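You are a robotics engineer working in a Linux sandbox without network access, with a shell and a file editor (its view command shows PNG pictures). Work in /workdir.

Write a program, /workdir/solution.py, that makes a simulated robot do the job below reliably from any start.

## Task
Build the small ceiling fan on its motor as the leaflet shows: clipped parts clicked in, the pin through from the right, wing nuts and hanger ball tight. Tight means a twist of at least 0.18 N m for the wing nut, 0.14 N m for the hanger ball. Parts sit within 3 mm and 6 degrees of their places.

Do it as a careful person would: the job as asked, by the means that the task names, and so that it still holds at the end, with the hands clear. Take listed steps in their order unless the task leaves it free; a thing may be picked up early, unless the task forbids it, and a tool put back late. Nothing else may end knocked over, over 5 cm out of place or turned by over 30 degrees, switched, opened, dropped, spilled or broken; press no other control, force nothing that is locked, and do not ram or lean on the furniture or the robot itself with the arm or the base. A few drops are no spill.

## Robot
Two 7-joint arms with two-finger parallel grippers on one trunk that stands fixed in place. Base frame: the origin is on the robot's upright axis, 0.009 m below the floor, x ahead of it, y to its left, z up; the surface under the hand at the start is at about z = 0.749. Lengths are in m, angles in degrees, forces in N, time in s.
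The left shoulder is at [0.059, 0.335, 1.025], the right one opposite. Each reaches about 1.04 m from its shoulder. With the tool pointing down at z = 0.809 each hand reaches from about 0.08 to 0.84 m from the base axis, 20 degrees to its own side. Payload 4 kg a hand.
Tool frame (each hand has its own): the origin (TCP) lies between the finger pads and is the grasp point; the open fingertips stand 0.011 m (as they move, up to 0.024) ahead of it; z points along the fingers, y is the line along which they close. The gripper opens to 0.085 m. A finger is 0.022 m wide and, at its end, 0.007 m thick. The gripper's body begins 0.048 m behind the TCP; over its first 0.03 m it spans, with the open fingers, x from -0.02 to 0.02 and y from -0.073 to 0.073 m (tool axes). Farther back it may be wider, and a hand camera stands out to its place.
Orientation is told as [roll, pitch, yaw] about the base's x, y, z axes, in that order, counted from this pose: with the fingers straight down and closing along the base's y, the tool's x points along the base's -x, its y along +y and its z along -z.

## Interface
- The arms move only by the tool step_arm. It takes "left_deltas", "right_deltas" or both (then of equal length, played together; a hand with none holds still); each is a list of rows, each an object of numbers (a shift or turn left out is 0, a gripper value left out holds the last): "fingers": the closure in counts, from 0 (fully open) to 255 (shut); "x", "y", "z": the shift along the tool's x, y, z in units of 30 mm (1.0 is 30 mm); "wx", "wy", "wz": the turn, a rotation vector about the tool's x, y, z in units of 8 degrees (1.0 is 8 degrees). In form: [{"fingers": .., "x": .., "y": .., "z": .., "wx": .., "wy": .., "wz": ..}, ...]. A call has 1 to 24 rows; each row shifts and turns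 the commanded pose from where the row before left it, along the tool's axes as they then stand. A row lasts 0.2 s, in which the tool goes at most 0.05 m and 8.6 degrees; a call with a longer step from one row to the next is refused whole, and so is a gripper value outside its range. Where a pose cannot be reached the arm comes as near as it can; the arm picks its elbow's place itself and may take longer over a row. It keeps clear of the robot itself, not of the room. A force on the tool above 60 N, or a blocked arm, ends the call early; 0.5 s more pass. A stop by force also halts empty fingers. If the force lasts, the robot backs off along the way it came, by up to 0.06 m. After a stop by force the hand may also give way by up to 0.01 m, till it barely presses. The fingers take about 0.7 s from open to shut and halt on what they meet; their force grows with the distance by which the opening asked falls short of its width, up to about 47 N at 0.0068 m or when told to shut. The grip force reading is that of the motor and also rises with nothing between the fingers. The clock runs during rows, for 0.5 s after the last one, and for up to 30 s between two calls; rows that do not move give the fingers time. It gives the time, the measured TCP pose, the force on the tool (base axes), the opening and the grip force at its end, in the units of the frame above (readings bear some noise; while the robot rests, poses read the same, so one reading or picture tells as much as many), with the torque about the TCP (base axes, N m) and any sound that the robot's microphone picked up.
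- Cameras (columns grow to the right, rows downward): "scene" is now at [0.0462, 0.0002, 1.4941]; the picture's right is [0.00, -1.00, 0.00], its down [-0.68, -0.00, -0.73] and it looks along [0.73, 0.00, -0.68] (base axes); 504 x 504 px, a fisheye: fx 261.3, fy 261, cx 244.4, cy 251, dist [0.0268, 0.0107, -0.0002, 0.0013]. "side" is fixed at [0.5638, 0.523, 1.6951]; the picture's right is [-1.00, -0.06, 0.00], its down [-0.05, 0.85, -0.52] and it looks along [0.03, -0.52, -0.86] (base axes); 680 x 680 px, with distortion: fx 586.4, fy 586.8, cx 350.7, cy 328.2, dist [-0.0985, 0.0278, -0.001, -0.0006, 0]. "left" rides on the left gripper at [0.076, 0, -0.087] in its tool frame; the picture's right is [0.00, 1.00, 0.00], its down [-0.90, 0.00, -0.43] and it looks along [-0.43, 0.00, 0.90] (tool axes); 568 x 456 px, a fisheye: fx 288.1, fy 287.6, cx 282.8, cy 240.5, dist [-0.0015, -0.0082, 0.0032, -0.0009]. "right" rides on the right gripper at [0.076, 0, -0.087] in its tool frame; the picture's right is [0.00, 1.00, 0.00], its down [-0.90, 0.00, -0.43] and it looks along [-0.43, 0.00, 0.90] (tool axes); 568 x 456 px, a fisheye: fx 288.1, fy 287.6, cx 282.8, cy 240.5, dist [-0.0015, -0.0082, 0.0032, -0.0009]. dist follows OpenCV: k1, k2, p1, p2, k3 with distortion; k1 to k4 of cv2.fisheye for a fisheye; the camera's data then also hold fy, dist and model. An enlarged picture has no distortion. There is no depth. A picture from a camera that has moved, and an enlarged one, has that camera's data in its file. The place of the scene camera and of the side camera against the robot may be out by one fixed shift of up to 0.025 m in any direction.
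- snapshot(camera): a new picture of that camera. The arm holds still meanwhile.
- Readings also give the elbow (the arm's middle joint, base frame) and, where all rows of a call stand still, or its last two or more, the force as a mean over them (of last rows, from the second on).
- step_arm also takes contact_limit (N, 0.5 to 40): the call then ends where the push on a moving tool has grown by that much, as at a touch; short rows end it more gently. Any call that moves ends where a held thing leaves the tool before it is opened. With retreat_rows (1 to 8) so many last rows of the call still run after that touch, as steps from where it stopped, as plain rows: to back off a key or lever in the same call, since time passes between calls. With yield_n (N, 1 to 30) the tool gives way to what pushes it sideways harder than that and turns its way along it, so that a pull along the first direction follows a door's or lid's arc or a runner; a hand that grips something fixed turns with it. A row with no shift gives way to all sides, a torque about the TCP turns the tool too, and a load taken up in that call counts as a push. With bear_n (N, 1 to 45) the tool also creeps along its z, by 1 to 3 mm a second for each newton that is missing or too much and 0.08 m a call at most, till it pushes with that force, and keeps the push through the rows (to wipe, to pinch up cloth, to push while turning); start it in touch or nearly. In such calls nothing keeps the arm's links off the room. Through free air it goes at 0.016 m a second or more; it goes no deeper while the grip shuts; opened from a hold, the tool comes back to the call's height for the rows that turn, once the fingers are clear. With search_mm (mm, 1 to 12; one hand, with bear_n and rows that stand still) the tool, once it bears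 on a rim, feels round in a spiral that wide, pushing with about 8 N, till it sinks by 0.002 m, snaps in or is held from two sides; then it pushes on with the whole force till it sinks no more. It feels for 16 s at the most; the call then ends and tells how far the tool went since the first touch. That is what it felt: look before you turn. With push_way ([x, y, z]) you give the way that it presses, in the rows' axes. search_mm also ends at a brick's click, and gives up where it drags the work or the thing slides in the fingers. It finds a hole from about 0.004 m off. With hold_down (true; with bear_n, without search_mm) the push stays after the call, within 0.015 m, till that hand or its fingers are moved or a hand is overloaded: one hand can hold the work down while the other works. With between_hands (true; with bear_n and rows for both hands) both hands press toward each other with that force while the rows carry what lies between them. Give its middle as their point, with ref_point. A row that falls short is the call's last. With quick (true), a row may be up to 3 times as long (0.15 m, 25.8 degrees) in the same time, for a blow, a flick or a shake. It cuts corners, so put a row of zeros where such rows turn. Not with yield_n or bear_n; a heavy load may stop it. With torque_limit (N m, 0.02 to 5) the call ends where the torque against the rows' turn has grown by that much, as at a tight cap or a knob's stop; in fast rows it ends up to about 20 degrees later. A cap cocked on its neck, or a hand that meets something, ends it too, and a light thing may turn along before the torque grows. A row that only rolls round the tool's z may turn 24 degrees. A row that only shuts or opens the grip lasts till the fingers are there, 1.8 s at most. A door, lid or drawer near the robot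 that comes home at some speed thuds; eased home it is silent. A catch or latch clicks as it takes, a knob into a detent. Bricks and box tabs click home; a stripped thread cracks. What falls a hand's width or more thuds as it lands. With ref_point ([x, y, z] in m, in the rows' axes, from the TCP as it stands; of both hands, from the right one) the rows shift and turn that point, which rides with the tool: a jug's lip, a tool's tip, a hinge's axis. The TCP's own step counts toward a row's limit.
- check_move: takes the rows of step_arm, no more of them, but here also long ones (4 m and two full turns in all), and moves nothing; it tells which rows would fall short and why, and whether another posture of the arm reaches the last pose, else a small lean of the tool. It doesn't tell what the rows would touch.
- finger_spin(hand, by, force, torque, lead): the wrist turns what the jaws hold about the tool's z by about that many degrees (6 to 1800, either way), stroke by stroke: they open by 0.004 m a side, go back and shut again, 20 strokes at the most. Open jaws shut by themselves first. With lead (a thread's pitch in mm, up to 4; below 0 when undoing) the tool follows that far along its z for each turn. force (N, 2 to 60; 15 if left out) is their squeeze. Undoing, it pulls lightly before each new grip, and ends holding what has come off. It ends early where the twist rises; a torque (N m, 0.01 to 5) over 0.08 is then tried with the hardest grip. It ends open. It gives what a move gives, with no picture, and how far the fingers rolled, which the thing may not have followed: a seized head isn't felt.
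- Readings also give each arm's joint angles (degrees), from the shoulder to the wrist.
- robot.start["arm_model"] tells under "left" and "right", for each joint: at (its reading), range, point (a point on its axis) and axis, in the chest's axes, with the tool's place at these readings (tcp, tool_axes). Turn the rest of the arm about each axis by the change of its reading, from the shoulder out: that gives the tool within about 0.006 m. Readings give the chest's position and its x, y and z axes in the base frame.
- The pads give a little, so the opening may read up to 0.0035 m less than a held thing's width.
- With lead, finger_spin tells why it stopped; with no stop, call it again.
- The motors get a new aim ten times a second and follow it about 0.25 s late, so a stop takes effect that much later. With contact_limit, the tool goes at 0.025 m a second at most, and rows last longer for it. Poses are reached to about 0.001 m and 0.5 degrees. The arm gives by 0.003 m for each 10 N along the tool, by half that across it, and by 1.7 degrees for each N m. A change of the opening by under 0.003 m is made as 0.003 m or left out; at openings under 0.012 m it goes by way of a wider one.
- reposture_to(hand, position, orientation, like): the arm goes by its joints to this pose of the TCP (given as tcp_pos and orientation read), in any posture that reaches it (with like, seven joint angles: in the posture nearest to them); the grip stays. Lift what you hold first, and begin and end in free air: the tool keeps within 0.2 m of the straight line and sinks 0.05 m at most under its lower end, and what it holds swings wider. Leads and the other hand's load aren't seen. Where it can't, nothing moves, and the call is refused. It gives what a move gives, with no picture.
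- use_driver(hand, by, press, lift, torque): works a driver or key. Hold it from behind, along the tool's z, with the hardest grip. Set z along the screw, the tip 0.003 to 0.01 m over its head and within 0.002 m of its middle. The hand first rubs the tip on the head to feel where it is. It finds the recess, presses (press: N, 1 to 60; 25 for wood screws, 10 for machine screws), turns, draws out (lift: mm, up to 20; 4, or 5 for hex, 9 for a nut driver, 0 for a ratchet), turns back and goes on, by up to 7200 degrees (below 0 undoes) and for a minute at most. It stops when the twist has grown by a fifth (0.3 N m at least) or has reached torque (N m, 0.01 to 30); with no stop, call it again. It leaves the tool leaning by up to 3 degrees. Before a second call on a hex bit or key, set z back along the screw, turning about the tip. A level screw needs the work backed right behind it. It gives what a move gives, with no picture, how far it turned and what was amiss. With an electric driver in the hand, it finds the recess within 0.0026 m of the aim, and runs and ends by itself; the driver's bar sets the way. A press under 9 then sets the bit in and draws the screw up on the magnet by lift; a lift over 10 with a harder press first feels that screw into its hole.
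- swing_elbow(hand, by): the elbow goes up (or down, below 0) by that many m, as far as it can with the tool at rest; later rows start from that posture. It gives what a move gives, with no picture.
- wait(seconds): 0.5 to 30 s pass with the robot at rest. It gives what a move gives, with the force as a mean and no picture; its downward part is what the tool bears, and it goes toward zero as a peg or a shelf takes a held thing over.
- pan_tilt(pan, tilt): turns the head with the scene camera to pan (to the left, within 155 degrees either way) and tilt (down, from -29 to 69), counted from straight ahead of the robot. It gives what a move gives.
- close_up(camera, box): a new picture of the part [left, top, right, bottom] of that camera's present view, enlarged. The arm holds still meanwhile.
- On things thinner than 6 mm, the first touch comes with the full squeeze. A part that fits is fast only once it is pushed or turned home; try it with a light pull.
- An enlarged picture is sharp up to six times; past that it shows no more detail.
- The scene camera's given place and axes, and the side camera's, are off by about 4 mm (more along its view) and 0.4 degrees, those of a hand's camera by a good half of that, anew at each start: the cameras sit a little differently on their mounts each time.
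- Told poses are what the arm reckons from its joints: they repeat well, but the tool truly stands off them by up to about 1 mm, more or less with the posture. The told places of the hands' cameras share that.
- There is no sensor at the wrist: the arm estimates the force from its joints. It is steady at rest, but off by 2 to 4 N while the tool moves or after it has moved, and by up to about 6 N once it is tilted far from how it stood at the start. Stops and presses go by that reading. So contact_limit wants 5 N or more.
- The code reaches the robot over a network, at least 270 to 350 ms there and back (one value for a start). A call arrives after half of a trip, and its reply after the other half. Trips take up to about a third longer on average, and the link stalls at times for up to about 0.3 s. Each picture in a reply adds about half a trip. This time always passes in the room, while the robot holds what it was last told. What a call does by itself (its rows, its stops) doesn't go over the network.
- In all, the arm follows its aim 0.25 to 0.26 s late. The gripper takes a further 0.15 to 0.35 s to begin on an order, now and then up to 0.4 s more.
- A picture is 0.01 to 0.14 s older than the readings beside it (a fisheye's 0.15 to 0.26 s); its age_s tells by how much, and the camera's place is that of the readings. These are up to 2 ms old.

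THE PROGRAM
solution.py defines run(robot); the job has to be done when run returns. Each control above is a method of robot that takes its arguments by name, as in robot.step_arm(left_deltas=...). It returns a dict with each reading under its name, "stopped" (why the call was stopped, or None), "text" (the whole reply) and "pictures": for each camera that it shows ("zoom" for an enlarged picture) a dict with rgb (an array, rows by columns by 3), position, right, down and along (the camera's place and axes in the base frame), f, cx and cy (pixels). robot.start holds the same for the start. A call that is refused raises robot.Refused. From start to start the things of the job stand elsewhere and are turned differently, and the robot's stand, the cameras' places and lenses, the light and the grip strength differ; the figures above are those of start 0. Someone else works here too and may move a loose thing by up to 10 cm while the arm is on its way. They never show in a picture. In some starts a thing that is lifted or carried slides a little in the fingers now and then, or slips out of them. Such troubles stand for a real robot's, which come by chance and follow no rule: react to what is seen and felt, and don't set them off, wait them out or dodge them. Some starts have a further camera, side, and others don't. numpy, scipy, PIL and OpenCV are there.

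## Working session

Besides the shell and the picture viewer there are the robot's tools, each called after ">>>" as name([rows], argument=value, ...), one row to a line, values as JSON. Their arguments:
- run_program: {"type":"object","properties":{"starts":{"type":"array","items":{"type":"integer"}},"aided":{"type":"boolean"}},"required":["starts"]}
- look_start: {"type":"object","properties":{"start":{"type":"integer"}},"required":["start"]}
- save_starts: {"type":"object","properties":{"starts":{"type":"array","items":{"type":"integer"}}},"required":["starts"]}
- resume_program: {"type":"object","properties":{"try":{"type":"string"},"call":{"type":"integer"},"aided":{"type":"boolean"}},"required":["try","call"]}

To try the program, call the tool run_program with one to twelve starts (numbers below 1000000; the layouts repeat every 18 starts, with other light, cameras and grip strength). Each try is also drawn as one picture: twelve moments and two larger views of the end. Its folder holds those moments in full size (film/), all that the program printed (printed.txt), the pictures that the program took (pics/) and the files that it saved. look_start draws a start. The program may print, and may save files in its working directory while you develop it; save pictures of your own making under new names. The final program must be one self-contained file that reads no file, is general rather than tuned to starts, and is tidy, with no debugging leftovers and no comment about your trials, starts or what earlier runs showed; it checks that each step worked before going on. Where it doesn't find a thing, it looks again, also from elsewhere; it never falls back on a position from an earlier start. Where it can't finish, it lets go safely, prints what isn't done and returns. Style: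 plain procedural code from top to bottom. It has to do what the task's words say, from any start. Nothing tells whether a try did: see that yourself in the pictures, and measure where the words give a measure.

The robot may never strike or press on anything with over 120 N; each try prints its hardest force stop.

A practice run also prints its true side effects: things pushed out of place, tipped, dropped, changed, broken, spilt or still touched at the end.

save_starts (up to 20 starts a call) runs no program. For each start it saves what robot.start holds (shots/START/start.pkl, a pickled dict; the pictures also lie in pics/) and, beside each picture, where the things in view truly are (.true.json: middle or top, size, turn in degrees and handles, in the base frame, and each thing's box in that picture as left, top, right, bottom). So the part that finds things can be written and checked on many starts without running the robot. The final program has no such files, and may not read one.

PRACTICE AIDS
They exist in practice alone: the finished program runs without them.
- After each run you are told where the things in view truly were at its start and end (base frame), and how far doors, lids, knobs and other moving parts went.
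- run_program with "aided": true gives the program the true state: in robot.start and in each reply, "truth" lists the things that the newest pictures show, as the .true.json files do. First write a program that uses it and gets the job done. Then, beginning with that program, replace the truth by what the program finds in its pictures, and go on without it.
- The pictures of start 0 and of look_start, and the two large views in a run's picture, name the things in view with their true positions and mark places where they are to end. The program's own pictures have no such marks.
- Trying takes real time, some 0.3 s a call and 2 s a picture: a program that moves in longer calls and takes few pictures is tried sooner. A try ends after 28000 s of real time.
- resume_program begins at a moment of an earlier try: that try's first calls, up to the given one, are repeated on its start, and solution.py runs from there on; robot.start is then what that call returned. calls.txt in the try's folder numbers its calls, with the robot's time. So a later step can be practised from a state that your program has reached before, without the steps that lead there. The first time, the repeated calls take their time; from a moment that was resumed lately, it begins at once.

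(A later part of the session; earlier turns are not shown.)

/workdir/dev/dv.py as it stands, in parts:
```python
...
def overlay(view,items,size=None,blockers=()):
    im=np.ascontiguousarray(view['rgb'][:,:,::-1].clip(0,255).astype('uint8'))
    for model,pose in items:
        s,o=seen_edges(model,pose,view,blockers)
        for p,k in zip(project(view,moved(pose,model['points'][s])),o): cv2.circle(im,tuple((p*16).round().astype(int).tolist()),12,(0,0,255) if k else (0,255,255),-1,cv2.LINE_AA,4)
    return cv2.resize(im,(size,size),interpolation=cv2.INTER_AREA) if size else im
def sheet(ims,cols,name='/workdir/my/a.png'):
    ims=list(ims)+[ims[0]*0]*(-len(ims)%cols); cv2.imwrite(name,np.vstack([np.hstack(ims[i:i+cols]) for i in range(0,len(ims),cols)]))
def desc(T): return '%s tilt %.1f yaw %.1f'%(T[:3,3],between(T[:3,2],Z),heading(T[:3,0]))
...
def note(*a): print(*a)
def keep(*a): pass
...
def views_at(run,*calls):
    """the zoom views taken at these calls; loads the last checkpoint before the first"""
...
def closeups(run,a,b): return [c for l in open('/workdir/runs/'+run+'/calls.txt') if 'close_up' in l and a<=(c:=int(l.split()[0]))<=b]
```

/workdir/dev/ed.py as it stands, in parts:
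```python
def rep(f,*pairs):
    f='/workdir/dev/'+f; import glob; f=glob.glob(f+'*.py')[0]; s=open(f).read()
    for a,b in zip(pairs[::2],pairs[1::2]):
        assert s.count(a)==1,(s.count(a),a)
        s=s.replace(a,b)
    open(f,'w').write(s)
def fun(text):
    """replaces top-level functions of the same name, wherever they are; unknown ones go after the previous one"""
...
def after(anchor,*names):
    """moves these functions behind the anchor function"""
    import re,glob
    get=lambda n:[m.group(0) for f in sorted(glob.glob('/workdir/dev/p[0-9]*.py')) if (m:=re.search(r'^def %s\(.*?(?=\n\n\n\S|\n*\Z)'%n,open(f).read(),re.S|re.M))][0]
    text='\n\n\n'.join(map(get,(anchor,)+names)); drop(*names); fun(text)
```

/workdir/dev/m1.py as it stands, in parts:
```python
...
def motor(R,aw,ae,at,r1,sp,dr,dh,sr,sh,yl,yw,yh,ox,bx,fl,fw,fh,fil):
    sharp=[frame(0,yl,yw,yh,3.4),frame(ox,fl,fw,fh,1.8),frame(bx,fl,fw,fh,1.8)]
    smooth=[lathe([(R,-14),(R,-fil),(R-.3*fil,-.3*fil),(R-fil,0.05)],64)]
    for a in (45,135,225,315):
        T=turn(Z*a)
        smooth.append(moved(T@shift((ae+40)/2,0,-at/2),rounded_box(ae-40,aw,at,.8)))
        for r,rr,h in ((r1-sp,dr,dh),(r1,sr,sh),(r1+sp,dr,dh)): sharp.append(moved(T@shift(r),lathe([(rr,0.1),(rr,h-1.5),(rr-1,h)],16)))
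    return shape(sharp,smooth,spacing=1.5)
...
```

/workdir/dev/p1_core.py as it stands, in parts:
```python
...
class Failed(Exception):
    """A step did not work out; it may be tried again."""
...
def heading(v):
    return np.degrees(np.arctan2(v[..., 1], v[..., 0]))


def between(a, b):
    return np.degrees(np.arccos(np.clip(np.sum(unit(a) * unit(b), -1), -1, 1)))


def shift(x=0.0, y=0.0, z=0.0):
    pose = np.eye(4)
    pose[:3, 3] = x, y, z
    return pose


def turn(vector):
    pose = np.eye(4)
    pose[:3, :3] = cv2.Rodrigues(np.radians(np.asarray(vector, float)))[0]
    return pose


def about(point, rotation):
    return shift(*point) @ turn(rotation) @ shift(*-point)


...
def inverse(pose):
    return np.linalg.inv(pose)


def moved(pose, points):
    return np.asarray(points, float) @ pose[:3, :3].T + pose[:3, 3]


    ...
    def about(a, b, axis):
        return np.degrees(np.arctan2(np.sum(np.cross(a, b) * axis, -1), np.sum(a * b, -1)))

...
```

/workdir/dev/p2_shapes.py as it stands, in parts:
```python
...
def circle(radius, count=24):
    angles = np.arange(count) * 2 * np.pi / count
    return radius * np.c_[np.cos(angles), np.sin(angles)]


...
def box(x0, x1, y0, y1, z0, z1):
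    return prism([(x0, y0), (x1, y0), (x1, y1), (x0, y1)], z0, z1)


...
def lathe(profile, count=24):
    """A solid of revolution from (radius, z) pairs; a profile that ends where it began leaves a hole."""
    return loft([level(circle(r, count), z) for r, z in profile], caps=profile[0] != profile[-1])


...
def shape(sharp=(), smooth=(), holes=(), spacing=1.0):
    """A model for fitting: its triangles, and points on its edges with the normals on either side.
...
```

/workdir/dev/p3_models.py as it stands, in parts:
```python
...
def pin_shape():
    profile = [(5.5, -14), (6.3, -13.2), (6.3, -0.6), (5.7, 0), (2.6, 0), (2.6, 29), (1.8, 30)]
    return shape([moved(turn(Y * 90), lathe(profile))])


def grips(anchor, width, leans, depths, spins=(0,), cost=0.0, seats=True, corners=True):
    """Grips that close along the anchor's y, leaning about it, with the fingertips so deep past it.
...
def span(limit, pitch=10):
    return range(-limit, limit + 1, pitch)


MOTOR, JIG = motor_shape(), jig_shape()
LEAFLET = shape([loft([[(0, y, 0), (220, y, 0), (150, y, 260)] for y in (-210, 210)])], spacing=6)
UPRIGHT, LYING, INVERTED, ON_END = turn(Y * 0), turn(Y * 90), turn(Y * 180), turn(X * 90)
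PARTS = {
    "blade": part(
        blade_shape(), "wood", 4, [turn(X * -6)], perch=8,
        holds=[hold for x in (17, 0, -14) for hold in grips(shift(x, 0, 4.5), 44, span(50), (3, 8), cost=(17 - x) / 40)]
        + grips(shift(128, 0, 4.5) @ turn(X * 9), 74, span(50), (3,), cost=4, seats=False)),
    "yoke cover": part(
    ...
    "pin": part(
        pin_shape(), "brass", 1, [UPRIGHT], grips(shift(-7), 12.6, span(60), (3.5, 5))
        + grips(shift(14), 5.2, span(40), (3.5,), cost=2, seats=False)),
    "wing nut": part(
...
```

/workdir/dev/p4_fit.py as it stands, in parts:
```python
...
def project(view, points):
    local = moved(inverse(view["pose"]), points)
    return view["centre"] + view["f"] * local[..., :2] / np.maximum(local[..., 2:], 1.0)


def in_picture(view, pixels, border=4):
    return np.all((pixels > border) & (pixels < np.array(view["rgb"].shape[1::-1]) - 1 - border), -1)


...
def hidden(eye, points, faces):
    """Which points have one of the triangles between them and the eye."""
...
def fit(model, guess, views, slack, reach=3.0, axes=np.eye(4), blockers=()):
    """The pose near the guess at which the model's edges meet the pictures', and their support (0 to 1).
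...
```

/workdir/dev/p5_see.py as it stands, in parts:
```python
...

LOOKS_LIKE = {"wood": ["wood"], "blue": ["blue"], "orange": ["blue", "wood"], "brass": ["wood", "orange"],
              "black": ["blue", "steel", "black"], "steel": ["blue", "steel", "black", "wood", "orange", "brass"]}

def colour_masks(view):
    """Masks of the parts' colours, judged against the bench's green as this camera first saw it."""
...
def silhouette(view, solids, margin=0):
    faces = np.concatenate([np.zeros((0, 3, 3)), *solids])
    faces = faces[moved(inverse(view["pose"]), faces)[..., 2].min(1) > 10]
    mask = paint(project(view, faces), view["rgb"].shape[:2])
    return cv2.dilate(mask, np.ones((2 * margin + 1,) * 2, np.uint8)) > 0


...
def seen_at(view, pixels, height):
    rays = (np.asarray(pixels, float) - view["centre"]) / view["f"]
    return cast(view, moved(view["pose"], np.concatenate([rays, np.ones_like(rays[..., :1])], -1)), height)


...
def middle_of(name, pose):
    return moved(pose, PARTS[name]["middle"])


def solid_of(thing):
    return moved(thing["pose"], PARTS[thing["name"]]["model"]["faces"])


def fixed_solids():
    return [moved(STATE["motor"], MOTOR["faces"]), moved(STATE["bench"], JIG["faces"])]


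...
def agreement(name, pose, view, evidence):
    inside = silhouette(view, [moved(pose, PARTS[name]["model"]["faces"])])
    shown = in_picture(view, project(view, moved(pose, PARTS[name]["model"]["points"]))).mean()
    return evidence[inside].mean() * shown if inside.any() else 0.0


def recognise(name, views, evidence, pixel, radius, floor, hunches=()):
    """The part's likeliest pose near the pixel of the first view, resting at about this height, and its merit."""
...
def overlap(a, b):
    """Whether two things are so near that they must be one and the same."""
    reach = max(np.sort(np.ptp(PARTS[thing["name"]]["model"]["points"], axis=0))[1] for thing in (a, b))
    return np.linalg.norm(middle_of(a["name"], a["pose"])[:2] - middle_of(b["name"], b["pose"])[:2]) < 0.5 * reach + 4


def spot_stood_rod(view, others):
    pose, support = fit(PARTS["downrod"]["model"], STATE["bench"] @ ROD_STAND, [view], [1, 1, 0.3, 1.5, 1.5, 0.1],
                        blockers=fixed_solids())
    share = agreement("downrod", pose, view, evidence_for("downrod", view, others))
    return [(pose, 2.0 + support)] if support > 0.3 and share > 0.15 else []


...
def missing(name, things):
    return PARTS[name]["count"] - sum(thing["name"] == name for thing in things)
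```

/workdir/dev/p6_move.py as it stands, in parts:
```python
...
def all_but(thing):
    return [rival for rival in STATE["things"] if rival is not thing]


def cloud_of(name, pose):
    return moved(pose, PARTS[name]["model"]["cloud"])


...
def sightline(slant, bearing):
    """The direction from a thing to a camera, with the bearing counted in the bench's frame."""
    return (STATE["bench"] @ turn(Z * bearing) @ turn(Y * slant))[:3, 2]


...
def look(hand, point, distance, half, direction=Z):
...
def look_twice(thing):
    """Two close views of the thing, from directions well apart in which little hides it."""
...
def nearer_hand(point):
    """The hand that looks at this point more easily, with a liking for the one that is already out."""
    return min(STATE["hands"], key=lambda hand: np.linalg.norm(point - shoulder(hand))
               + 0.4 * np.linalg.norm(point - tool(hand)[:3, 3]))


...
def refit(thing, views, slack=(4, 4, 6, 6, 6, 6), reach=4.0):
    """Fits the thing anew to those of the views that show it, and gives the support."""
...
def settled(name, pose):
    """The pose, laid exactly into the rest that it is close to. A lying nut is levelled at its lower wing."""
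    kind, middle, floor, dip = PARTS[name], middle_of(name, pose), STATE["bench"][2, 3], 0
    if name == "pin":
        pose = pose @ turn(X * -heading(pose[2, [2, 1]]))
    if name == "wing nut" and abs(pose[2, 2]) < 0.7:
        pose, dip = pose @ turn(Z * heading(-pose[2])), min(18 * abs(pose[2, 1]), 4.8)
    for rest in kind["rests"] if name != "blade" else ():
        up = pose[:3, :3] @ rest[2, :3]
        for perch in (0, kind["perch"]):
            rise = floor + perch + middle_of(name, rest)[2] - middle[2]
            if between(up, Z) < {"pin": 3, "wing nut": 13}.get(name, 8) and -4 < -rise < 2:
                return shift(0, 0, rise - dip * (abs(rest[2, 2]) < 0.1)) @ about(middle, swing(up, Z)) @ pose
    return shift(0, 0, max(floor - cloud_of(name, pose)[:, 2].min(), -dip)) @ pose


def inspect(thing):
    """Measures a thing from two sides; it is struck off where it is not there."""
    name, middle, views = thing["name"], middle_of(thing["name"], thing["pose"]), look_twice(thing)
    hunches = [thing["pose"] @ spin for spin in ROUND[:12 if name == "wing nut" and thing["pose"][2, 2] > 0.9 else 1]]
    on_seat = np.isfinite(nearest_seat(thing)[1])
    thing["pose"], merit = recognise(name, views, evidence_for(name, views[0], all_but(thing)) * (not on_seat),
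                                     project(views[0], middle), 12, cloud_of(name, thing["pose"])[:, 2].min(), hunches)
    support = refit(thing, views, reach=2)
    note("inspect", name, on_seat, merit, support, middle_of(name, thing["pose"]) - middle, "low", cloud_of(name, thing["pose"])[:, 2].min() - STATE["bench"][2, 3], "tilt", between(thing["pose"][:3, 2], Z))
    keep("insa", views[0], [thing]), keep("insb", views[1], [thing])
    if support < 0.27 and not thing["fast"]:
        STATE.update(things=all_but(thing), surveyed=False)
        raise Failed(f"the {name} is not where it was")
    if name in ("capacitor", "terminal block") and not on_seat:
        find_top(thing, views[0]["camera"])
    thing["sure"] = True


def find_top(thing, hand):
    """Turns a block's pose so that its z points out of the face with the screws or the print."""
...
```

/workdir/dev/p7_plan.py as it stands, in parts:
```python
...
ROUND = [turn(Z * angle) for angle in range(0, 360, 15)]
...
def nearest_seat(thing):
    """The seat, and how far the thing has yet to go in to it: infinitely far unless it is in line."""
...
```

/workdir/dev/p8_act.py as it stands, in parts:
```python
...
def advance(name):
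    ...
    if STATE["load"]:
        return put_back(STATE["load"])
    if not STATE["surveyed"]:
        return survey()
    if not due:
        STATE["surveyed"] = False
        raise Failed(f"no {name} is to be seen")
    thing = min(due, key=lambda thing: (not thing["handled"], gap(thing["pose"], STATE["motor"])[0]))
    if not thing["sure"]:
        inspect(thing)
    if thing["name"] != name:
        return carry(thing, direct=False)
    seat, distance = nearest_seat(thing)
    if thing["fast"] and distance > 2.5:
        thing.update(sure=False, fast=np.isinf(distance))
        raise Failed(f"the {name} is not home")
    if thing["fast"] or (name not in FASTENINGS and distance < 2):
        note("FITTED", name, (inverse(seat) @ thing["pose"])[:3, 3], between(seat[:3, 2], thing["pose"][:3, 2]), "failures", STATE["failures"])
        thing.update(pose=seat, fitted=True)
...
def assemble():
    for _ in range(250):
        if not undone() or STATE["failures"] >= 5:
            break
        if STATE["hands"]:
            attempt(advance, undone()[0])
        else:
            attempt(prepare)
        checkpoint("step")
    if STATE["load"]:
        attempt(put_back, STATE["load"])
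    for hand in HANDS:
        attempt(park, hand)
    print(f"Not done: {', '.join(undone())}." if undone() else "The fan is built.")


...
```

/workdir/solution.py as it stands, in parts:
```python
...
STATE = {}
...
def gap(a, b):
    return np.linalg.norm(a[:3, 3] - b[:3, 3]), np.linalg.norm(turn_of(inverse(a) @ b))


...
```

View /workdir/my/a.png

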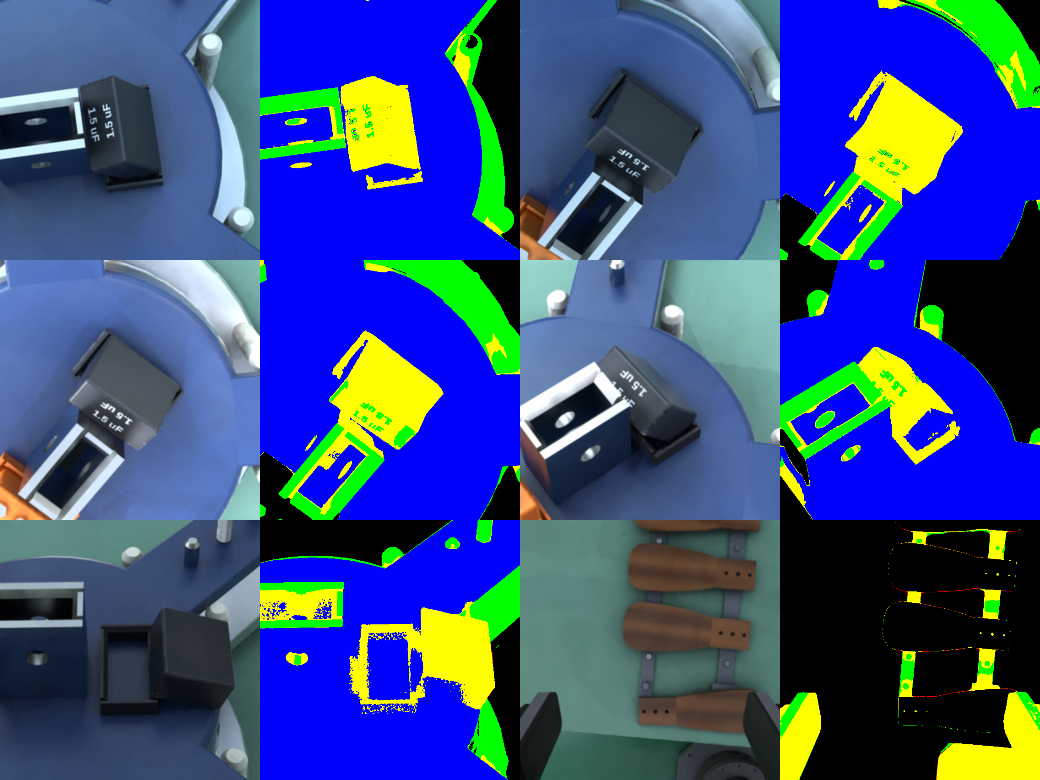

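```bash
cd /workdir; ./P <<'E'
from ed import *
fun('''
def evidence_for(name, view, others, keen=False):
    """1 where the view has the part's colour, -1 where not, 0 where a known thing accounts for what shows.

    Shade and glare can give other things that colour; a keen search counts it in front of them all the same.
    """
    colour = PARTS[name]["colour"]
    coloured, solids = colour_masks(view)[colour], fixed_solids() + [solid_of(thing) for thing in others]
    hues = ["blue", "steel", *(PARTS[thing["name"]]["colour"] for thing in others)]
    alike = [solid for solid, hue in zip(solids, hues) if hue in ([colour] if keen else LOOKS_LIKE[colour])]
    alike += [moved(STATE["motor"], MOTOR["faces"][MOTOR["faces"][..., 2].max(1) > 1])]
    alike += [moved(thing["pose"], lathe([(12, 40), (12, 55)])) for thing in others if thing["name"] == "yoke cover"]
    beyond = [moved(STATE["leaflet"] @ shift(-6), LEAFLET["faces"] * 1.03),
              *(moved(STATE["bench"], box(-400, -236, y, y + 100, -1, 0)) for y in range(-800, 800, 100))]
    evidence = np.where(coloured, 1.0 - silhouette(view, alike, 3), 0.5 * silhouette(view, solids) - 1)
    return evidence * ~silhouette(view, view["gripper"] + beyond, 4)


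def tumble(name, views, others, middle):
    """Poses near the middle, turned any way, whose silhouettes best cover the part's colour in all the views."""
    kind, random, count = PARTS[name], STATE["random"], 150
    points = random.choice(kind["model"]["cloud"], 500) - kind["middle"]
    cells = int(16 * (1 + 20 / kind["radius"]))
    maps = [cv2.resize(evidence_for(name, view, others, True), (cells, cells), interpolation=cv2.INTER_AREA)
            for view in views]
    turns, places = Rotation.from_quat(random.normal(size=(count, 4))), np.tile(middle, (count, 1))
    best = np.full(count, -np.inf)
    for stride in np.geomspace(8, 0.5, 120):
        new_turns = Rotation.from_rotvec(random.normal(0, stride / 12, (count, 3))) * turns
        new_places, scores = places + random.normal(0, stride, (count, 3)), 0
        clouds = points @ new_turns.inv().as_matrix() + new_places[:, None]
        for view, evidence in zip(views, maps):
            columns, rows = (project(view, clouds) * cells / len(view["rgb"])).astype(int).clip(0, cells - 1).T
            covers = np.zeros((count, cells, cells))
            covers[np.arange(count), rows, columns] = 1
            scores += np.sum(covers * evidence, (1, 2))
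        if (gain := scores > best).any():
            turns[gain], places[gain], best[gain] = new_turns[gain], new_places[gain], scores[gain]
    return [shift(*places[i]) @ turn(turns[i].as_rotvec(degrees=True)) @ shift(*-kind["middle"])
            for i in np.argsort(-best)[:30]]
''')
after('recognise','tumble')
E
cat > /tmp/c.py <<'E'
from dv import *
ims=[]
for r,c in (('026_start3',524),('025_start7',381),('025_start1',304)):
    cs=closeups(r,c-16,c)[-2:]; V=views_at(r,*cs); t=[t for t in STATE['things'] if t['name']=='capacitor'][0]; t0=time.time(); name='capacitor'
    mid=moved(STATE['motor'],[26,0,12]); H=tumble(name,V,all_but(t),mid); print(time.time()-t0)
    ev=evidence_for(name,V[0],all_but(t),True)
    t['pose'],m=recognise(name,V,ev,project(V[0],mid),12,STATE['motor'][2,3],H); s=refit(t,V,reach=2); print(m,s,desc(inverse(STATE['motor'])@t['pose']),time.time()-t0)
    ims+=[overlay(v,[(PARTS[name]['model'],p)],260) for p in (H[0],t['pose']) for v in V]
sheet(ims,4)
E
./P /tmp/c.py
```

```text
0.7002785205841064
0.6062511107364099 0.4430797168726393 [28.95 -0.28  3.38] tilt 29.0 yaw -180.0 2.198867082595825
0.6801910400390625
0.4264993764289185 0.24112887334400845 [33.75 -0.4   5.81] tilt 90.4 yaw -73.5 2.0776729583740234
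0.6834695339202881
0.6511989362642647 0.20709108030146844 [40.93  0.97 22.68] tilt 146.9 yaw 7.0 2.2336509227752686
```

View /workdir/my/a.png

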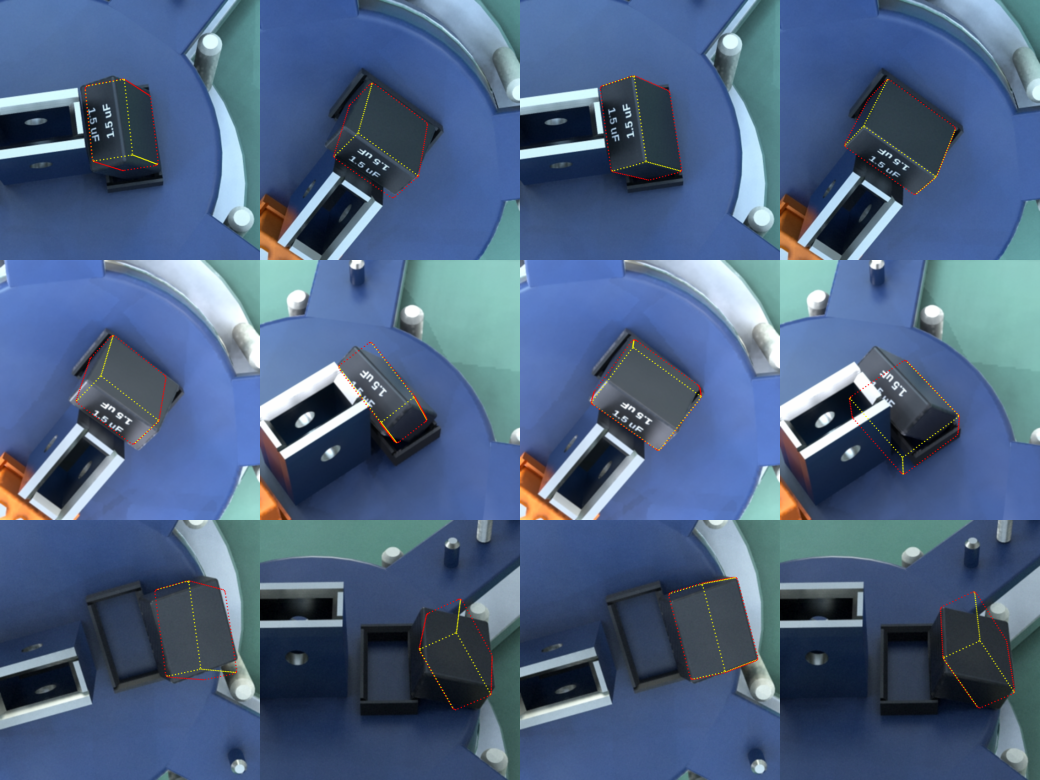

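```bash
cd /workdir; cat > /tmp/c.py <<'E'
from dv import *
ims=[]
for r,c in (('026_start3',524),('025_start7',381),('025_start1',304)):
    cs=closeups(r,c-16,c)[-2:]; V=views_at(r,*cs); t=[t for t in STATE['things'] if t['name']=='capacitor'][0]; t0=time.time(); name='capacitor'
    mid=moved(STATE['motor'],[26,0,12]); M=PARTS[name]['model']; rnd=STATE['random']
    for k in range(2):
        H=tumble(name,V,all_but(t),mid)
        F=[fit(M,h,V,[8,8,8,20,20,20],4,blockers=fixed_solids()) for h in H]
        print(np.sort([f[1] for f in F])[::-1][:8])
        for g in range(3):
            F=sorted(F,key=lambda f:-f[1])[:15]
            F+=[fit(M,shift(*rnd.normal(0,1.5,3))@about(middle_of(name,h),rnd.normal(0,10,3))@h,V,[8,8,8,20,20,20],4,blockers=fixed_solids()) for h,_ in F*2]
            print(np.sort([f[1] for f in F])[::-1][:8])
        p=max(F,key=second)[0]; print(desc(inverse(STATE['motor'])@p),time.time()-t0)
        ims+=[overlay(v,[(M,p)],260) for v in V]
sheet(ims,4)
E
./P /tmp/c.py
```

```text
[0.44 0.44 0.44 0.44 0.44 0.44 0.21 0.21]
[0.44 0.44 0.44 0.44 0.44 0.44 0.44 0.44]
[0.44 0.44 0.44 0.44 0.44 0.44 0.44 0.44]
[0.44 0.44 0.44 0.44 0.44 0.44 0.44 0.44]
[28.95 -0.3   3.4 ] tilt 29.0 yaw -179.8 4.779386043548584
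[0.44 0.44 0.44 0.44 0.44 0.44 0.44 0.44]
[0.45 0.45 0.44 0.44 0.44 0.44 0.44 0.44]
[0.45 0.45 0.45 0.45 0.44 0.44 0.44 0.44]
[0.45 0.45 0.45 0.45 0.45 0.44 0.44 0.44]
[28.96 -0.32  3.42] tilt 29.0 yaw 0.3 9.52445363998413
[0.35 0.35 0.34 0.25 0.23 0.21 0.2  0.19]
[0.35 0.35 0.34 0.33 0.33 0.32 0.32 0.25]
[0.35 0.35 0.34 0.33 0.33 0.33 0.33 0.33]
[0.35 0.35 0.35 0.34 0.34 0.34 0.34 0.33]
[19.13  1.12 22.92] tilt 149.8 yaw 3.8 4.749980211257935
[0.34 0.32 0.25 0.24 0.21 0.2  0.2  0.19]
[0.34 0.33 0.33 0.32 0.32 0.32 0.32 0.25]
[0.34 0.33 0.33 0.33 0.33 0.33 0.33 0.33]
[0.34 0.33 0.33 0.33 0.33 0.33 0.33 0.33]
[30.15  1.34  4.04] tilt 30.3 yaw 4.0 9.290759086608887
[0.22 0.22 0.21 0.21 0.21 0.21 0.21 0.2 ]
[0.41 0.4  0.22 0.22 0.22 0.22 0.21 0.21]
[0.41 0.41 0.41 0.41 0.41 0.4  0.23 0.22]
[0.41 0.41 0.41 0.41 0.41 0.41 0.41 0.41]
[34.24 -1.94 13.82] tilt 109.2 yaw -176.5 4.767823934555054
[0.41 0.4  0.22 0.22 0.22 0.21 0.21 0.21]
[0.41 0.41 0.41 0.41 0.41 0.4  0.4  0.22]
[0.41 0.41 0.41 0.41 0.41 0.41 0.41 0.41]
[0.41 0.41 0.41 0.41 0.41 0.41 0.41 0.41]
[54.94 -2.3   6.67] tilt 71.1 yaw -176.6 9.645990133285522
```

View /workdir/my/a.png

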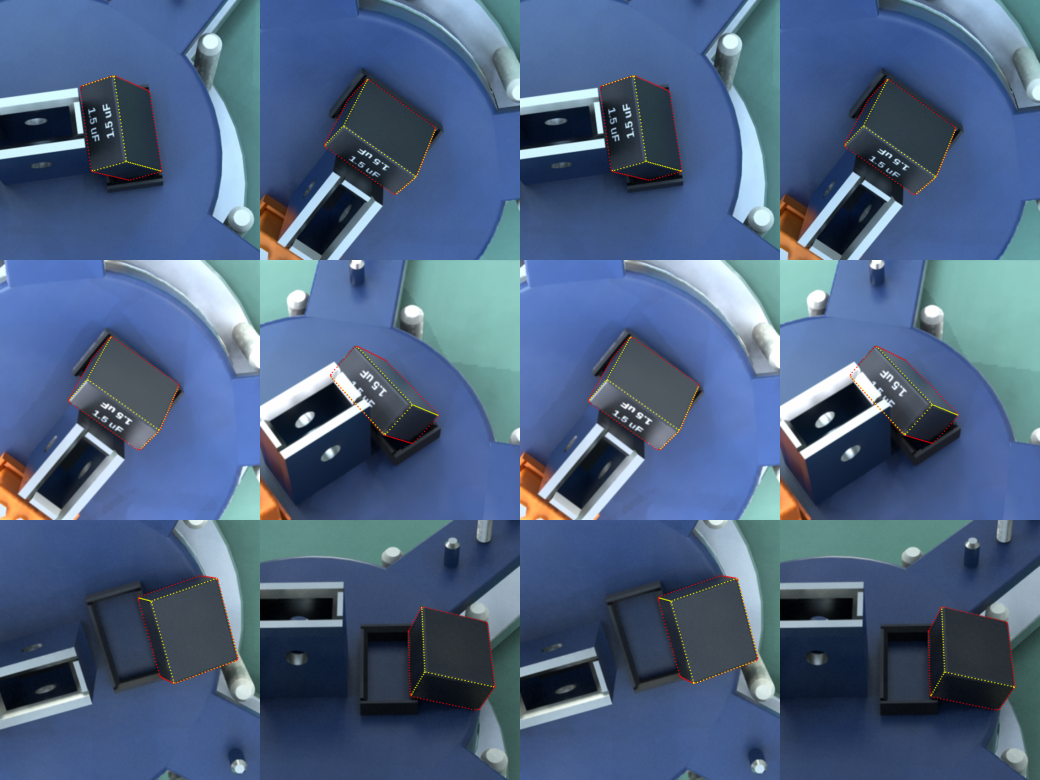

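```bash
cd /workdir; ./P <<'E'
from ed import *
rep('p5','def tumble(name, views, others, middle):','def blob_poses(name, views, others, middle):')
fun('''
def blob_poses(name, views, evidences, middle, count=150):
    """Poses near the middle, turned any way, whose silhouettes best cover the evidence in all the views."""
    kind, random = PARTS[name], STATE["random"]
    points, cells = random.choice(kind["model"]["cloud"], 500) - kind["middle"], int(16 + 320 / kind["radius"])
    maps = [cv2.resize(evidence, (cells, cells), interpolation=cv2.INTER_AREA) for evidence in evidences]
    turns, places = Rotation.from_quat(random.normal(size=(count, 4))).as_matrix(), np.tile(middle, (count, 1))
    best = np.full(count, -np.inf)
    for stride in np.geomspace(8, 0.5, 120):
        new_turns = Rotation.from_rotvec(random.normal(0, stride / 12, (count, 3))).as_matrix() @ turns
        new_places, scores = places + random.normal(0, stride, (count, 3)), 0
        clouds = points @ new_turns.swapaxes(1, 2) + new_places[:, None]
        for view, evidence in zip(views, maps):
            columns, rows = (project(view, clouds) * cells / len(view["rgb"])).astype(int).clip(0, cells - 1).T
            covers = np.zeros((count, cells, cells))
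            covers[np.arange(count), rows, columns] = 1
            scores += np.sum(covers * evidence, (1, 2))
        gain = scores > best
        turns[gain], places[gain], best[gain] = new_turns[gain], new_places[gain], scores[gain]
    poses = np.tile(np.eye(4), (count, 1, 1))
    poses[:, :3, :3], poses[:, :3, 3] = turns, places
    return poses[np.argsort(-best)[:40]] @ shift(*-kind["middle"])


def recognise_tumbled(name, views, others, middle):
    """The likeliest pose of a part that may lie any way near the middle, and its support."""
    evidences, random, found = [evidence_for(name, view, others, True) for view in views], STATE["random"], []
    guesses = blob_poses(name, views, evidences, middle)
    blockers = fixed_solids() + [solid_of(thing) for thing in others if thing["fitted"]]
    for _ in range(4):
        for guess in guesses:
            pose, support = fit(PARTS[name]["model"], guess, views, [8, 8, 8, 20, 20, 20], 4, blockers=blockers)
            share = np.mean([agreement(name, pose, *pair) for pair in zip(views, evidences)])
            found.append((pose, support + min(share - 0.25, 0)))
        guesses = [shift(*random.normal(0, 1.5, 3)) @ about(middle_of(name, pose), random.normal(0, 10, 3)) @ pose
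                   for pose, _ in 2 * sorted(found, key=second)[-15:]]
    return max(found, key=second)
''')
E
cat > /tmp/c.py <<'E'
from dv import *
import re,dv
dv.note=lambda *a:None
ims=[]
for s in range(12):
    r='026_start%d'%s
    for l in open('/workdir/runs/'+r+'/log.txt'):
        m=re.search(r'^(\d+) \S+ inspect ([a-z ]+) (True|False) (\S+) (\S+)',l)
        if m and float(m[5])<0.335:
            c=int(m[1]); name=m[2]; V=views_at(r,*closeups(r,c-25,c)[-2:]); t0=time.time()
            mid=np.linalg.lstsq(np.vstack([v['pose'][:3,:2].T for v in V]),np.concatenate([v['pose'][:3,:2].T@v['pose'][:3,3] for v in V]),rcond=None)[0]
            t=min([t for t in STATE['things'] if t['name']==name],key=lambda t:np.linalg.norm(middle_of(name,t['pose'])-mid))
            p,su=recognise_tumbled(name,V,all_but(t),middle_of(name,t['pose'])); print(len(ims),s,c,name,m[3],m[4],m[5],'-> %.2f'%su,'tilt %.0f'%between(p[:3,2],Z),'%.0fs'%(time.time()-t0),flush=True)
            ims.append(overlay(V[0],[(PARTS[name]['model'],p)],170))
sheet(ims,8)
E
./P /tmp/c.py
```

```text
0 0 608 blade False 0.49 0.13 -> 0.49 tilt 173 6s
1 0 950 blade False 0.48 0.17 -> 0.62 tilt 8 7s
2 1 390 capacitor False -0.50 0.00 -> 0.32 tilt 98 3s
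3 1 1104 wing nut False 0.61 0.33 -> 0.33 tilt 0 7s
4 2 126 terminal block False 0.75 0.26 -> 0.60 tilt 90 5s
5 3 249 capacitor False -0.50 0.00 -> -0.25 tilt 86 1s
6 3 325 capacitor False 0.47 0.21 -> -0.25 tilt 95 2s
7 3 402 capacitor False 0.44 0.12 -> 0.00 tilt 71 2s
8 3 524 capacitor True 0.19 0.21 -> 0.45 tilt 29 5s
9 4 336 yoke cover False -0.27 0.01 -> 0.47 tilt 0 6s
10 4 705 wing nut False 0.64 0.32 -> 0.17 tilt 93 7s
11 4 1082 wing nut False 0.58 0.28 -> 0.29 tilt 118 8s
12 5 154 terminal block False -0.50 0.00 -> -0.25 tilt 120 1s
13 5 873 clamp False -0.32 0.01 -> 0.37 tilt 179 7s
14 5 948 clamp False 0.64 0.32 -> 0.32 tilt 0 7s
15 5 1453 wing nut False 0.45 0.28 -> 0.29 tilt 116 8s
16 5 1750 wing nut True 0.34 0.33 -> 0.26 tilt 51 8s
17 6 978 wing nut False -0.50 0.00 -> -0.25 tilt 27 2s
18 6 1053 wing nut False 0.10 0.18 -> 0.51 tilt 116 3s
19 6 1567 pin False 0.04 0.09 -> 0.45 tilt 90 8s
20 6 1646 pin False 0.06 0.07 -> 0.40 tilt 90 9s
21 6 1724 pin False 0.03 0.10 -> 0.43 tilt 90 8s
22 7 669 wing nut False -0.50 0.00 -> -0.25 tilt 103 2s
23 8 625 wing nut False 0.44 0.33 -> 0.22 tilt 159 6s
24 9 440 yoke cover False 0.77 0.31 -> 0.31 tilt 1 7s
25 10 258 capacitor False 0.57 0.32 -> 0.32 tilt 179 5s
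26 10 358 wing nut False 0.68 0.32 -> 0.32 tilt 1 6s
27 10 899 wing nut False 0.56 0.30 -> 0.25 tilt 3 8s
28 10 1030 wing nut False 0.74 0.33 -> 0.34 tilt 92 8s
29 10 1101 wing nut False 0.65 0.33 -> 0.19 tilt 93 7s
30 10 1188 wing nut False 0.65 0.32 -> 0.32 tilt 117 7s
```

View /workdir/my/a.png

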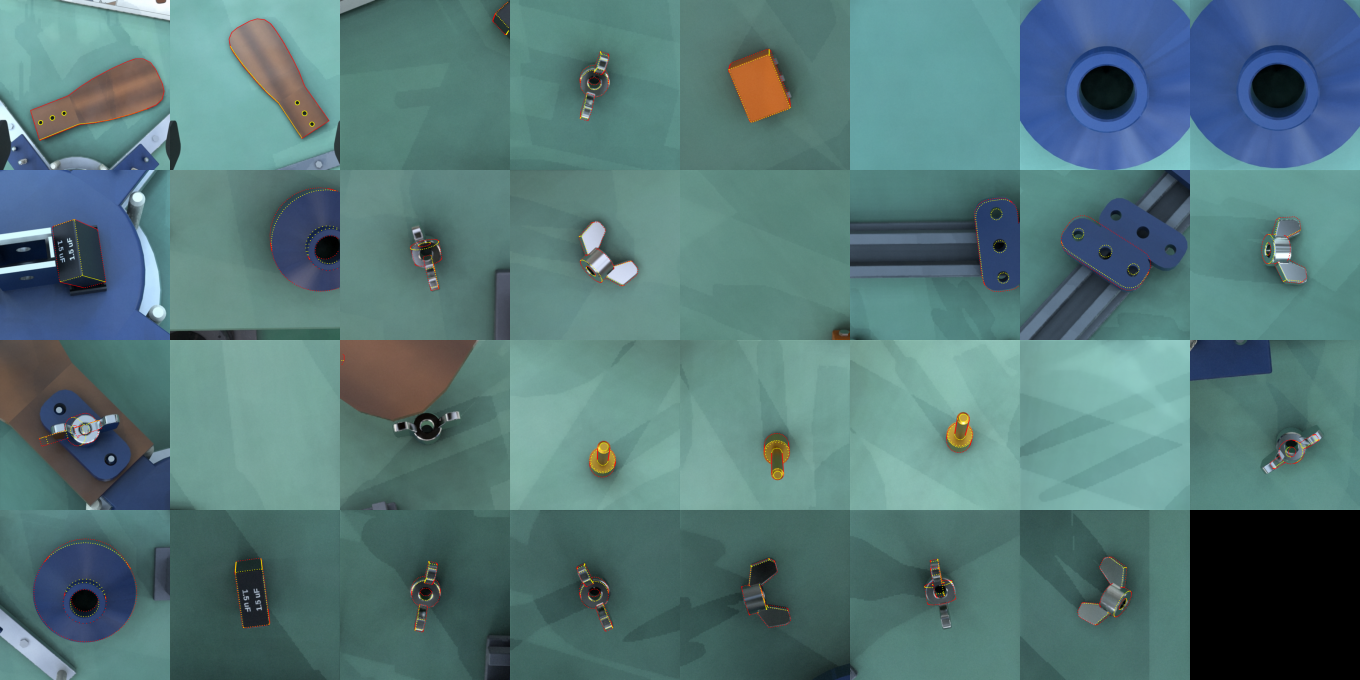

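```bash
cd /workdir; ./P <<'E'
from ed import *
fun('''
def evidence_for(name, view, others, keen=False):
    """1 where the view has the part's colour, -1 where not, 0 where a known thing accounts for what shows.

    Shade and glare can give paint and wood that colour; a keen search counts it in front of them all the same.
    """
    colour, (motor, jig) = PARTS[name]["colour"], fixed_solids()
    alike = {colour, *LOOKS_LIKE[colour]} - ({"blue", "wood"} - {colour} if keen else set())
    layers = [(jig, "steel"), (motor, "blue")]
    for thing in sorted(others, key=lambda thing: thing["pose"][2, 3]):
        layers.append((solid_of(thing), PARTS[thing["name"]]["colour"]))
        if thing["name"] == "yoke cover" and "black" in alike:
            layers.append((moved(thing["pose"], lathe([(12, 40), (12, 55)])), "black"))
    layers.append((motor[MOTOR["faces"][..., 2].max(1) > 1], colour))
    accounted, screened = np.zeros((2, *view["rgb"].shape[:2]))
    for solid, hue in layers:
        patch = silhouette(view, [solid], 3 * (hue in alike))
        accounted[patch], screened[patch] = hue in alike, 0.5
    beyond = [moved(STATE["leaflet"] @ shift(-6), LEAFLET["faces"] * 1.03),
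              *(moved(STATE["bench"], box(-400, -236, y, y + 100, -1, 0)) for y in range(-800, 800, 100))]
    evidence = np.where(colour_masks(view)[colour], 1 - accounted, screened - 1)
    return evidence * ~silhouette(view, view["gripper"] + beyond, 4)


def spot(name, view, others, keen):
    """All that looks like this part in the view, on the bench or up on the fan, as poses with their merits."""
    kind, evidence, found = PARTS[name], evidence_for(name, view, others, keen), []
    fan = np.concatenate(fixed_solids()[:1] + [solid_of(thing) for thing in others if thing["fitted"]])
    floors, eye = (STATE["bench"][2, 3] + kind["perch"], STATE["motor"][2, 3] + 3), view["pose"][:3, 3]
    scale = view["f"] / (eye[2] - floors[0])
    density = cv2.GaussianBlur((evidence > 0).astype(np.float32), (0, 0), kind["radius"] * scale / 5)
    for _ in range(8):
        _, peak, _, pixel = cv2.minMaxLoc(density)
        if peak < 0.2:
            break
        floor = floors[int(hidden(eye, seen_at(view, [pixel], floors[1] - 15), fan)[0])]
        pose, merit = recognise(name, [view], evidence, pixel, kind["radius"], floor)
        cv2.circle(density, pixel, int(0.6 * kind["radius"] * scale), 0, -1)
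        if merit > (0.35 if keen else 0.5):
            found.append((pose, merit))
            solid = [moved(pose, kind["model"]["faces"])]
            density[silhouette(view, solid, int(kind["radius"] * scale / 5))] = 0
            evidence[silhouette(view, solid, 1)] = 0
    return found + (spot_stood_rod(view, others) if name == "downrod" else [])


def take_stock(views, refuted, keen):
    """The things in the views that are neither known nor refuted. Look-alikes compete for each place."""
    things = list(STATE["things"])
    for names in (["blade"], ["yoke cover", "canopy"], ["clamp", "downrod"], ["hanger ball", "capacitor"],
                  ["terminal block"], ["pin"], ["wing nut"]):
        seen = [{"name": name, "pose": pose, "merit": merit} for name in names if missing(name, things)
                for view in views for pose, merit in spot(name, view, things, keen)]
        for thing in sorted(seen, key=lambda thing: -thing["merit"]):
            rivals = [rival for rival in things if rival["name"] in names]
            rivals += [rival for rival in refuted if rival["name"] == thing["name"]]
            if missing(thing["name"], things) and not any(overlap(thing, rival) for rival in rivals):
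                things.append(thing | dict.fromkeys(("sure", "handled", "fast", "fitted"), False))
    return things[len(STATE["things"]):]


def survey():
    """Finds all loose things anew, looking from other sides too while any is missing."""
    for number, slant in enumerate((25 * (STATE["failures"] > 3), 25, 40)):
        direction = sightline(slant, STATE["random"].uniform(90, 270))
        middle = STATE["bench"] @ shift(*STATE["random"].uniform([10, -30], [50, 30]))
        places = [moved(middle, [x * (-1) ** row, 400 - 225 * row, 0]) for row in range(5) for x in (-150, 0, 150)]
        views, refuted = [look(nearer_hand(place), place, 420, 190, direction) for place in places], []
        if not number:
            STATE["leaflet"], _ = fit(LEAFLET, STATE["leaflet"] @ shift(-5), views, [15, 15, 0.01, 0.01, 0.01, 3], 20)
            STATE["things"] = [thing for thing in STATE["things"] if thing["fitted"] or nearest_seat(thing)[1] < np.inf]
        for keen in (False, True, True, True):
            found = take_stock(views, refuted, keen)
            STATE["things"] += found
            if found: note("stock", number, keen, [(thing["name"], round(thing["merit"], 2)) for thing in found if keen or thing["merit"] < 0.85], "MISSING", [name for name in PARTS if missing(name, STATE["things"])])
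            refuted += [lead for lead, thing in zip(map(dict, found), found) if not confirmed(thing, views)]
        if not any(missing(name, STATE["things"]) for name in PARTS):
            break
    STATE["surveyed"] = True


def confirmed(thing, views):
    """Measures a thing that was spotted in the views. A doubtful one has to stand up to a close look."""
    refit(thing, views)
    try:
        if thing["merit"] < 0.82:
            inspect(thing)
    except Failed:
        note("REFUTED", thing["name"])
        STATE["things"] = all_but(thing)
        return False
    return True


def inspect(thing):
    """Measures a thing from two sides; it is struck off where it is not there."""
    name, middle, views = thing["name"], middle_of(thing["name"], thing["pose"]), look_twice(thing)
    hunches = [thing["pose"] @ spin for spin in ROUND[:12 if name == "wing nut" and thing["pose"][2, 2] > 0.9 else 1]]
    on_seat = np.isfinite(nearest_seat(thing)[1])
    thing["pose"], merit = recognise(name, views, evidence_for(name, views[0], all_but(thing)) * (not on_seat),
                                     project(views[0], middle), 12, cloud_of(name, thing["pose"])[:, 2].min(), hunches)
    support = refit(thing, views, reach=2)
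    if support < 0.36 and not thing["fast"]:
        pose, rival = recognise_tumbled(name, views, all_but(thing), middle)
        note("TUMBLED" if rival > support + 0.05 else "tumble", support, rival, gap(pose, thing["pose"]))
        if rival > support + 0.05:
            thing["pose"], support = pose, rival
    note("inspect", name, on_seat, merit, support, middle_of(name, thing["pose"]) - middle, "low", cloud_of(name, thing["pose"])[:, 2].min() - STATE["bench"][2, 3], "tilt", between(thing["pose"][:3, 2], Z))
    keep("insa", views[0], [thing]), keep("insb", views[1], [thing])
    if support < 0.25 and not thing["fast"]:
        STATE.update(things=all_but(thing), surveyed=False)
        raise Failed(f"the {name} is not where it was")
    thing["sure"] = np.linalg.norm(middle_of(name, thing["pose"]) - middle) < 15
    if thing["sure"] and name in ("capacitor", "terminal block") and not (on_seat and nearest_seat(thing)[1] < np.inf):
        find_top(thing, views[0]["camera"])
''')
after('find_top','confirmed','survey'); after('recognise_tumbled','spot_stood_rod')
rep('p5','''            found.append((pose, support + min(share - 0.25, 0)))''','''            framed = all(in_picture(view, project(view, middle_of(name, pose))) for view in views)
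            found.append((pose, support * framed + min(share - 0.15, 0)))''',
'''LOOKS_LIKE = {"wood": ["wood"], "blue": ["blue"], "orange": ["blue", "wood"], "brass": ["wood", "orange"],
              "black": ["blue", "steel", "black"], "steel": ["blue", "steel", "black", "wood", "orange", "brass"]}''',
'''LOOKS_LIKE = {"wood": [], "blue": [], "orange": ["blue", "wood"], "brass": ["wood", "orange"],
              "black": ["blue", "steel"], "steel": ["blue", "black", "wood", "orange", "brass"]}''')
rep('p6','''        pose = pose @ turn(X * -heading(pose[2, [2, 1]]))''','''        back = Z if abs(pose[2, 0]) < 0.9 else -STATE["bench"][:3, 0]
        pose = pose @ turn(X * -heading(back @ pose[:3, [2, 1]]))''')
rep('p8','''    if not thing["sure"]:
        inspect(thing)
''','''    if not thing["sure"]:
        return inspect(thing)
''','for _ in range(250):','for _ in range(600):','STATE["failures"] >= 5:','STATE["failures"] >= 10:')
rep('p3','''pin_shape(), "brass", 1, [UPRIGHT], grips(shift(-7), 12.6, span(60), (3.5, 5))
        + grips(shift(14), 5.2, span(40), (3.5,), cost=2, seats=False)),''','''pin_shape(), "brass", 1, [UPRIGHT, turn(Y * -90)], grips(shift(-7), 12.6, span(60), (3.5, 5))
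        + grips(shift(14), 5.2, span(40), (3.5,), cost=2, seats=False), layings=[UPRIGHT]),''')
E
./L 026 6 1525 1570 | cut -c1-170
```

```text
1527 t2788 load pin 0.59 0.59 [0.05 0.13 0.07] [-0.04 -0.11 -0.12] w 12.90 0
1527 t2788 err load pin [-0.24 0.13 0.73] tilt 0/6
1527 t2788 motor 0.39 [0.32 -0.77 -0.13]
1530 t2792 == CHECKPOINT lined up pin
1531 t2793 feel None [-3.43 -25.46 0.46] [-0.1 -0.7 0. ] {right hand out of reach, approached as far as the arm can:row 1 (row 1: joint 4 at its end (1 is at the shoulder
1531 t2793 CAUGHT pin [-3.43 -25.46 0.46]
1536 t2800 load pin 0.56 0.56 [0.12 -0.29 -0.05] [0. -0.17 0.15] w 12.90 60
1536 t2800 err load pin [0.05 0.18 1.05] tilt 1/6
1540 t2807 load pin 0.60 0.60 [-0.05 -0. -0.01] [-0.1 0.04 -0.23] w 12.90 0
1540 t2807 err load pin [-0.52 -0.39 0.91] tilt 0/6
1540 t2807 motor 0.39 [0.19 -0.48 -0.21]
1543 t2811 == CHECKPOINT lined up pin
1544 t2812 feel None [-3.19 -25.4 0.22] [0.3 0.9 -0.4] {right hand out of reach, approached as far as the arm can:row 1 (row 1: joint 4 at its end (1 is at the shoulder);
1545 t2826 search None [669.6 -9.6 823.4] [-0.6 -0.4 -1.1] [0.11 -0.24 -0.03] w12.9 {right hand out of reach, approached as far as the arm can:row 4, 5, 6 (row 4: joint 4
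1545 t2826 CAUGHT pin [-7.39 -11.2 1.52]
1546 t2828 FAILED advance (pin) the pin does not go on
1551 t2835 load pin UNCLEAR 0.28 0.28 [-0.1 0.14 -0.07] [-0.28 0.28 -0.71] w 12.90 0
1551 t2835 err!!! load pin [3.18 11.27 -14.65] tilt 21/68
1552 t2836 feel None [0.08 -0.42 0.94] [-0.6 0.9 1.3]
1556 t2841 let go pin 0.24 (0.31 0.58) inf
1556 t2841 err!!! left pin [6.12 19.27 -13.68] tilt 21/90
1567 t2860 inspect pin False 0.04 0.09 [-1.73 -4.15 1.8 ] low 3.64 tilt 21.20
1567 t2860 err!!! insb pin [4.39 15.11 -11.88] tilt 21/90
1567 t2860 FAILED advance (pin) the pin is not where it was
```

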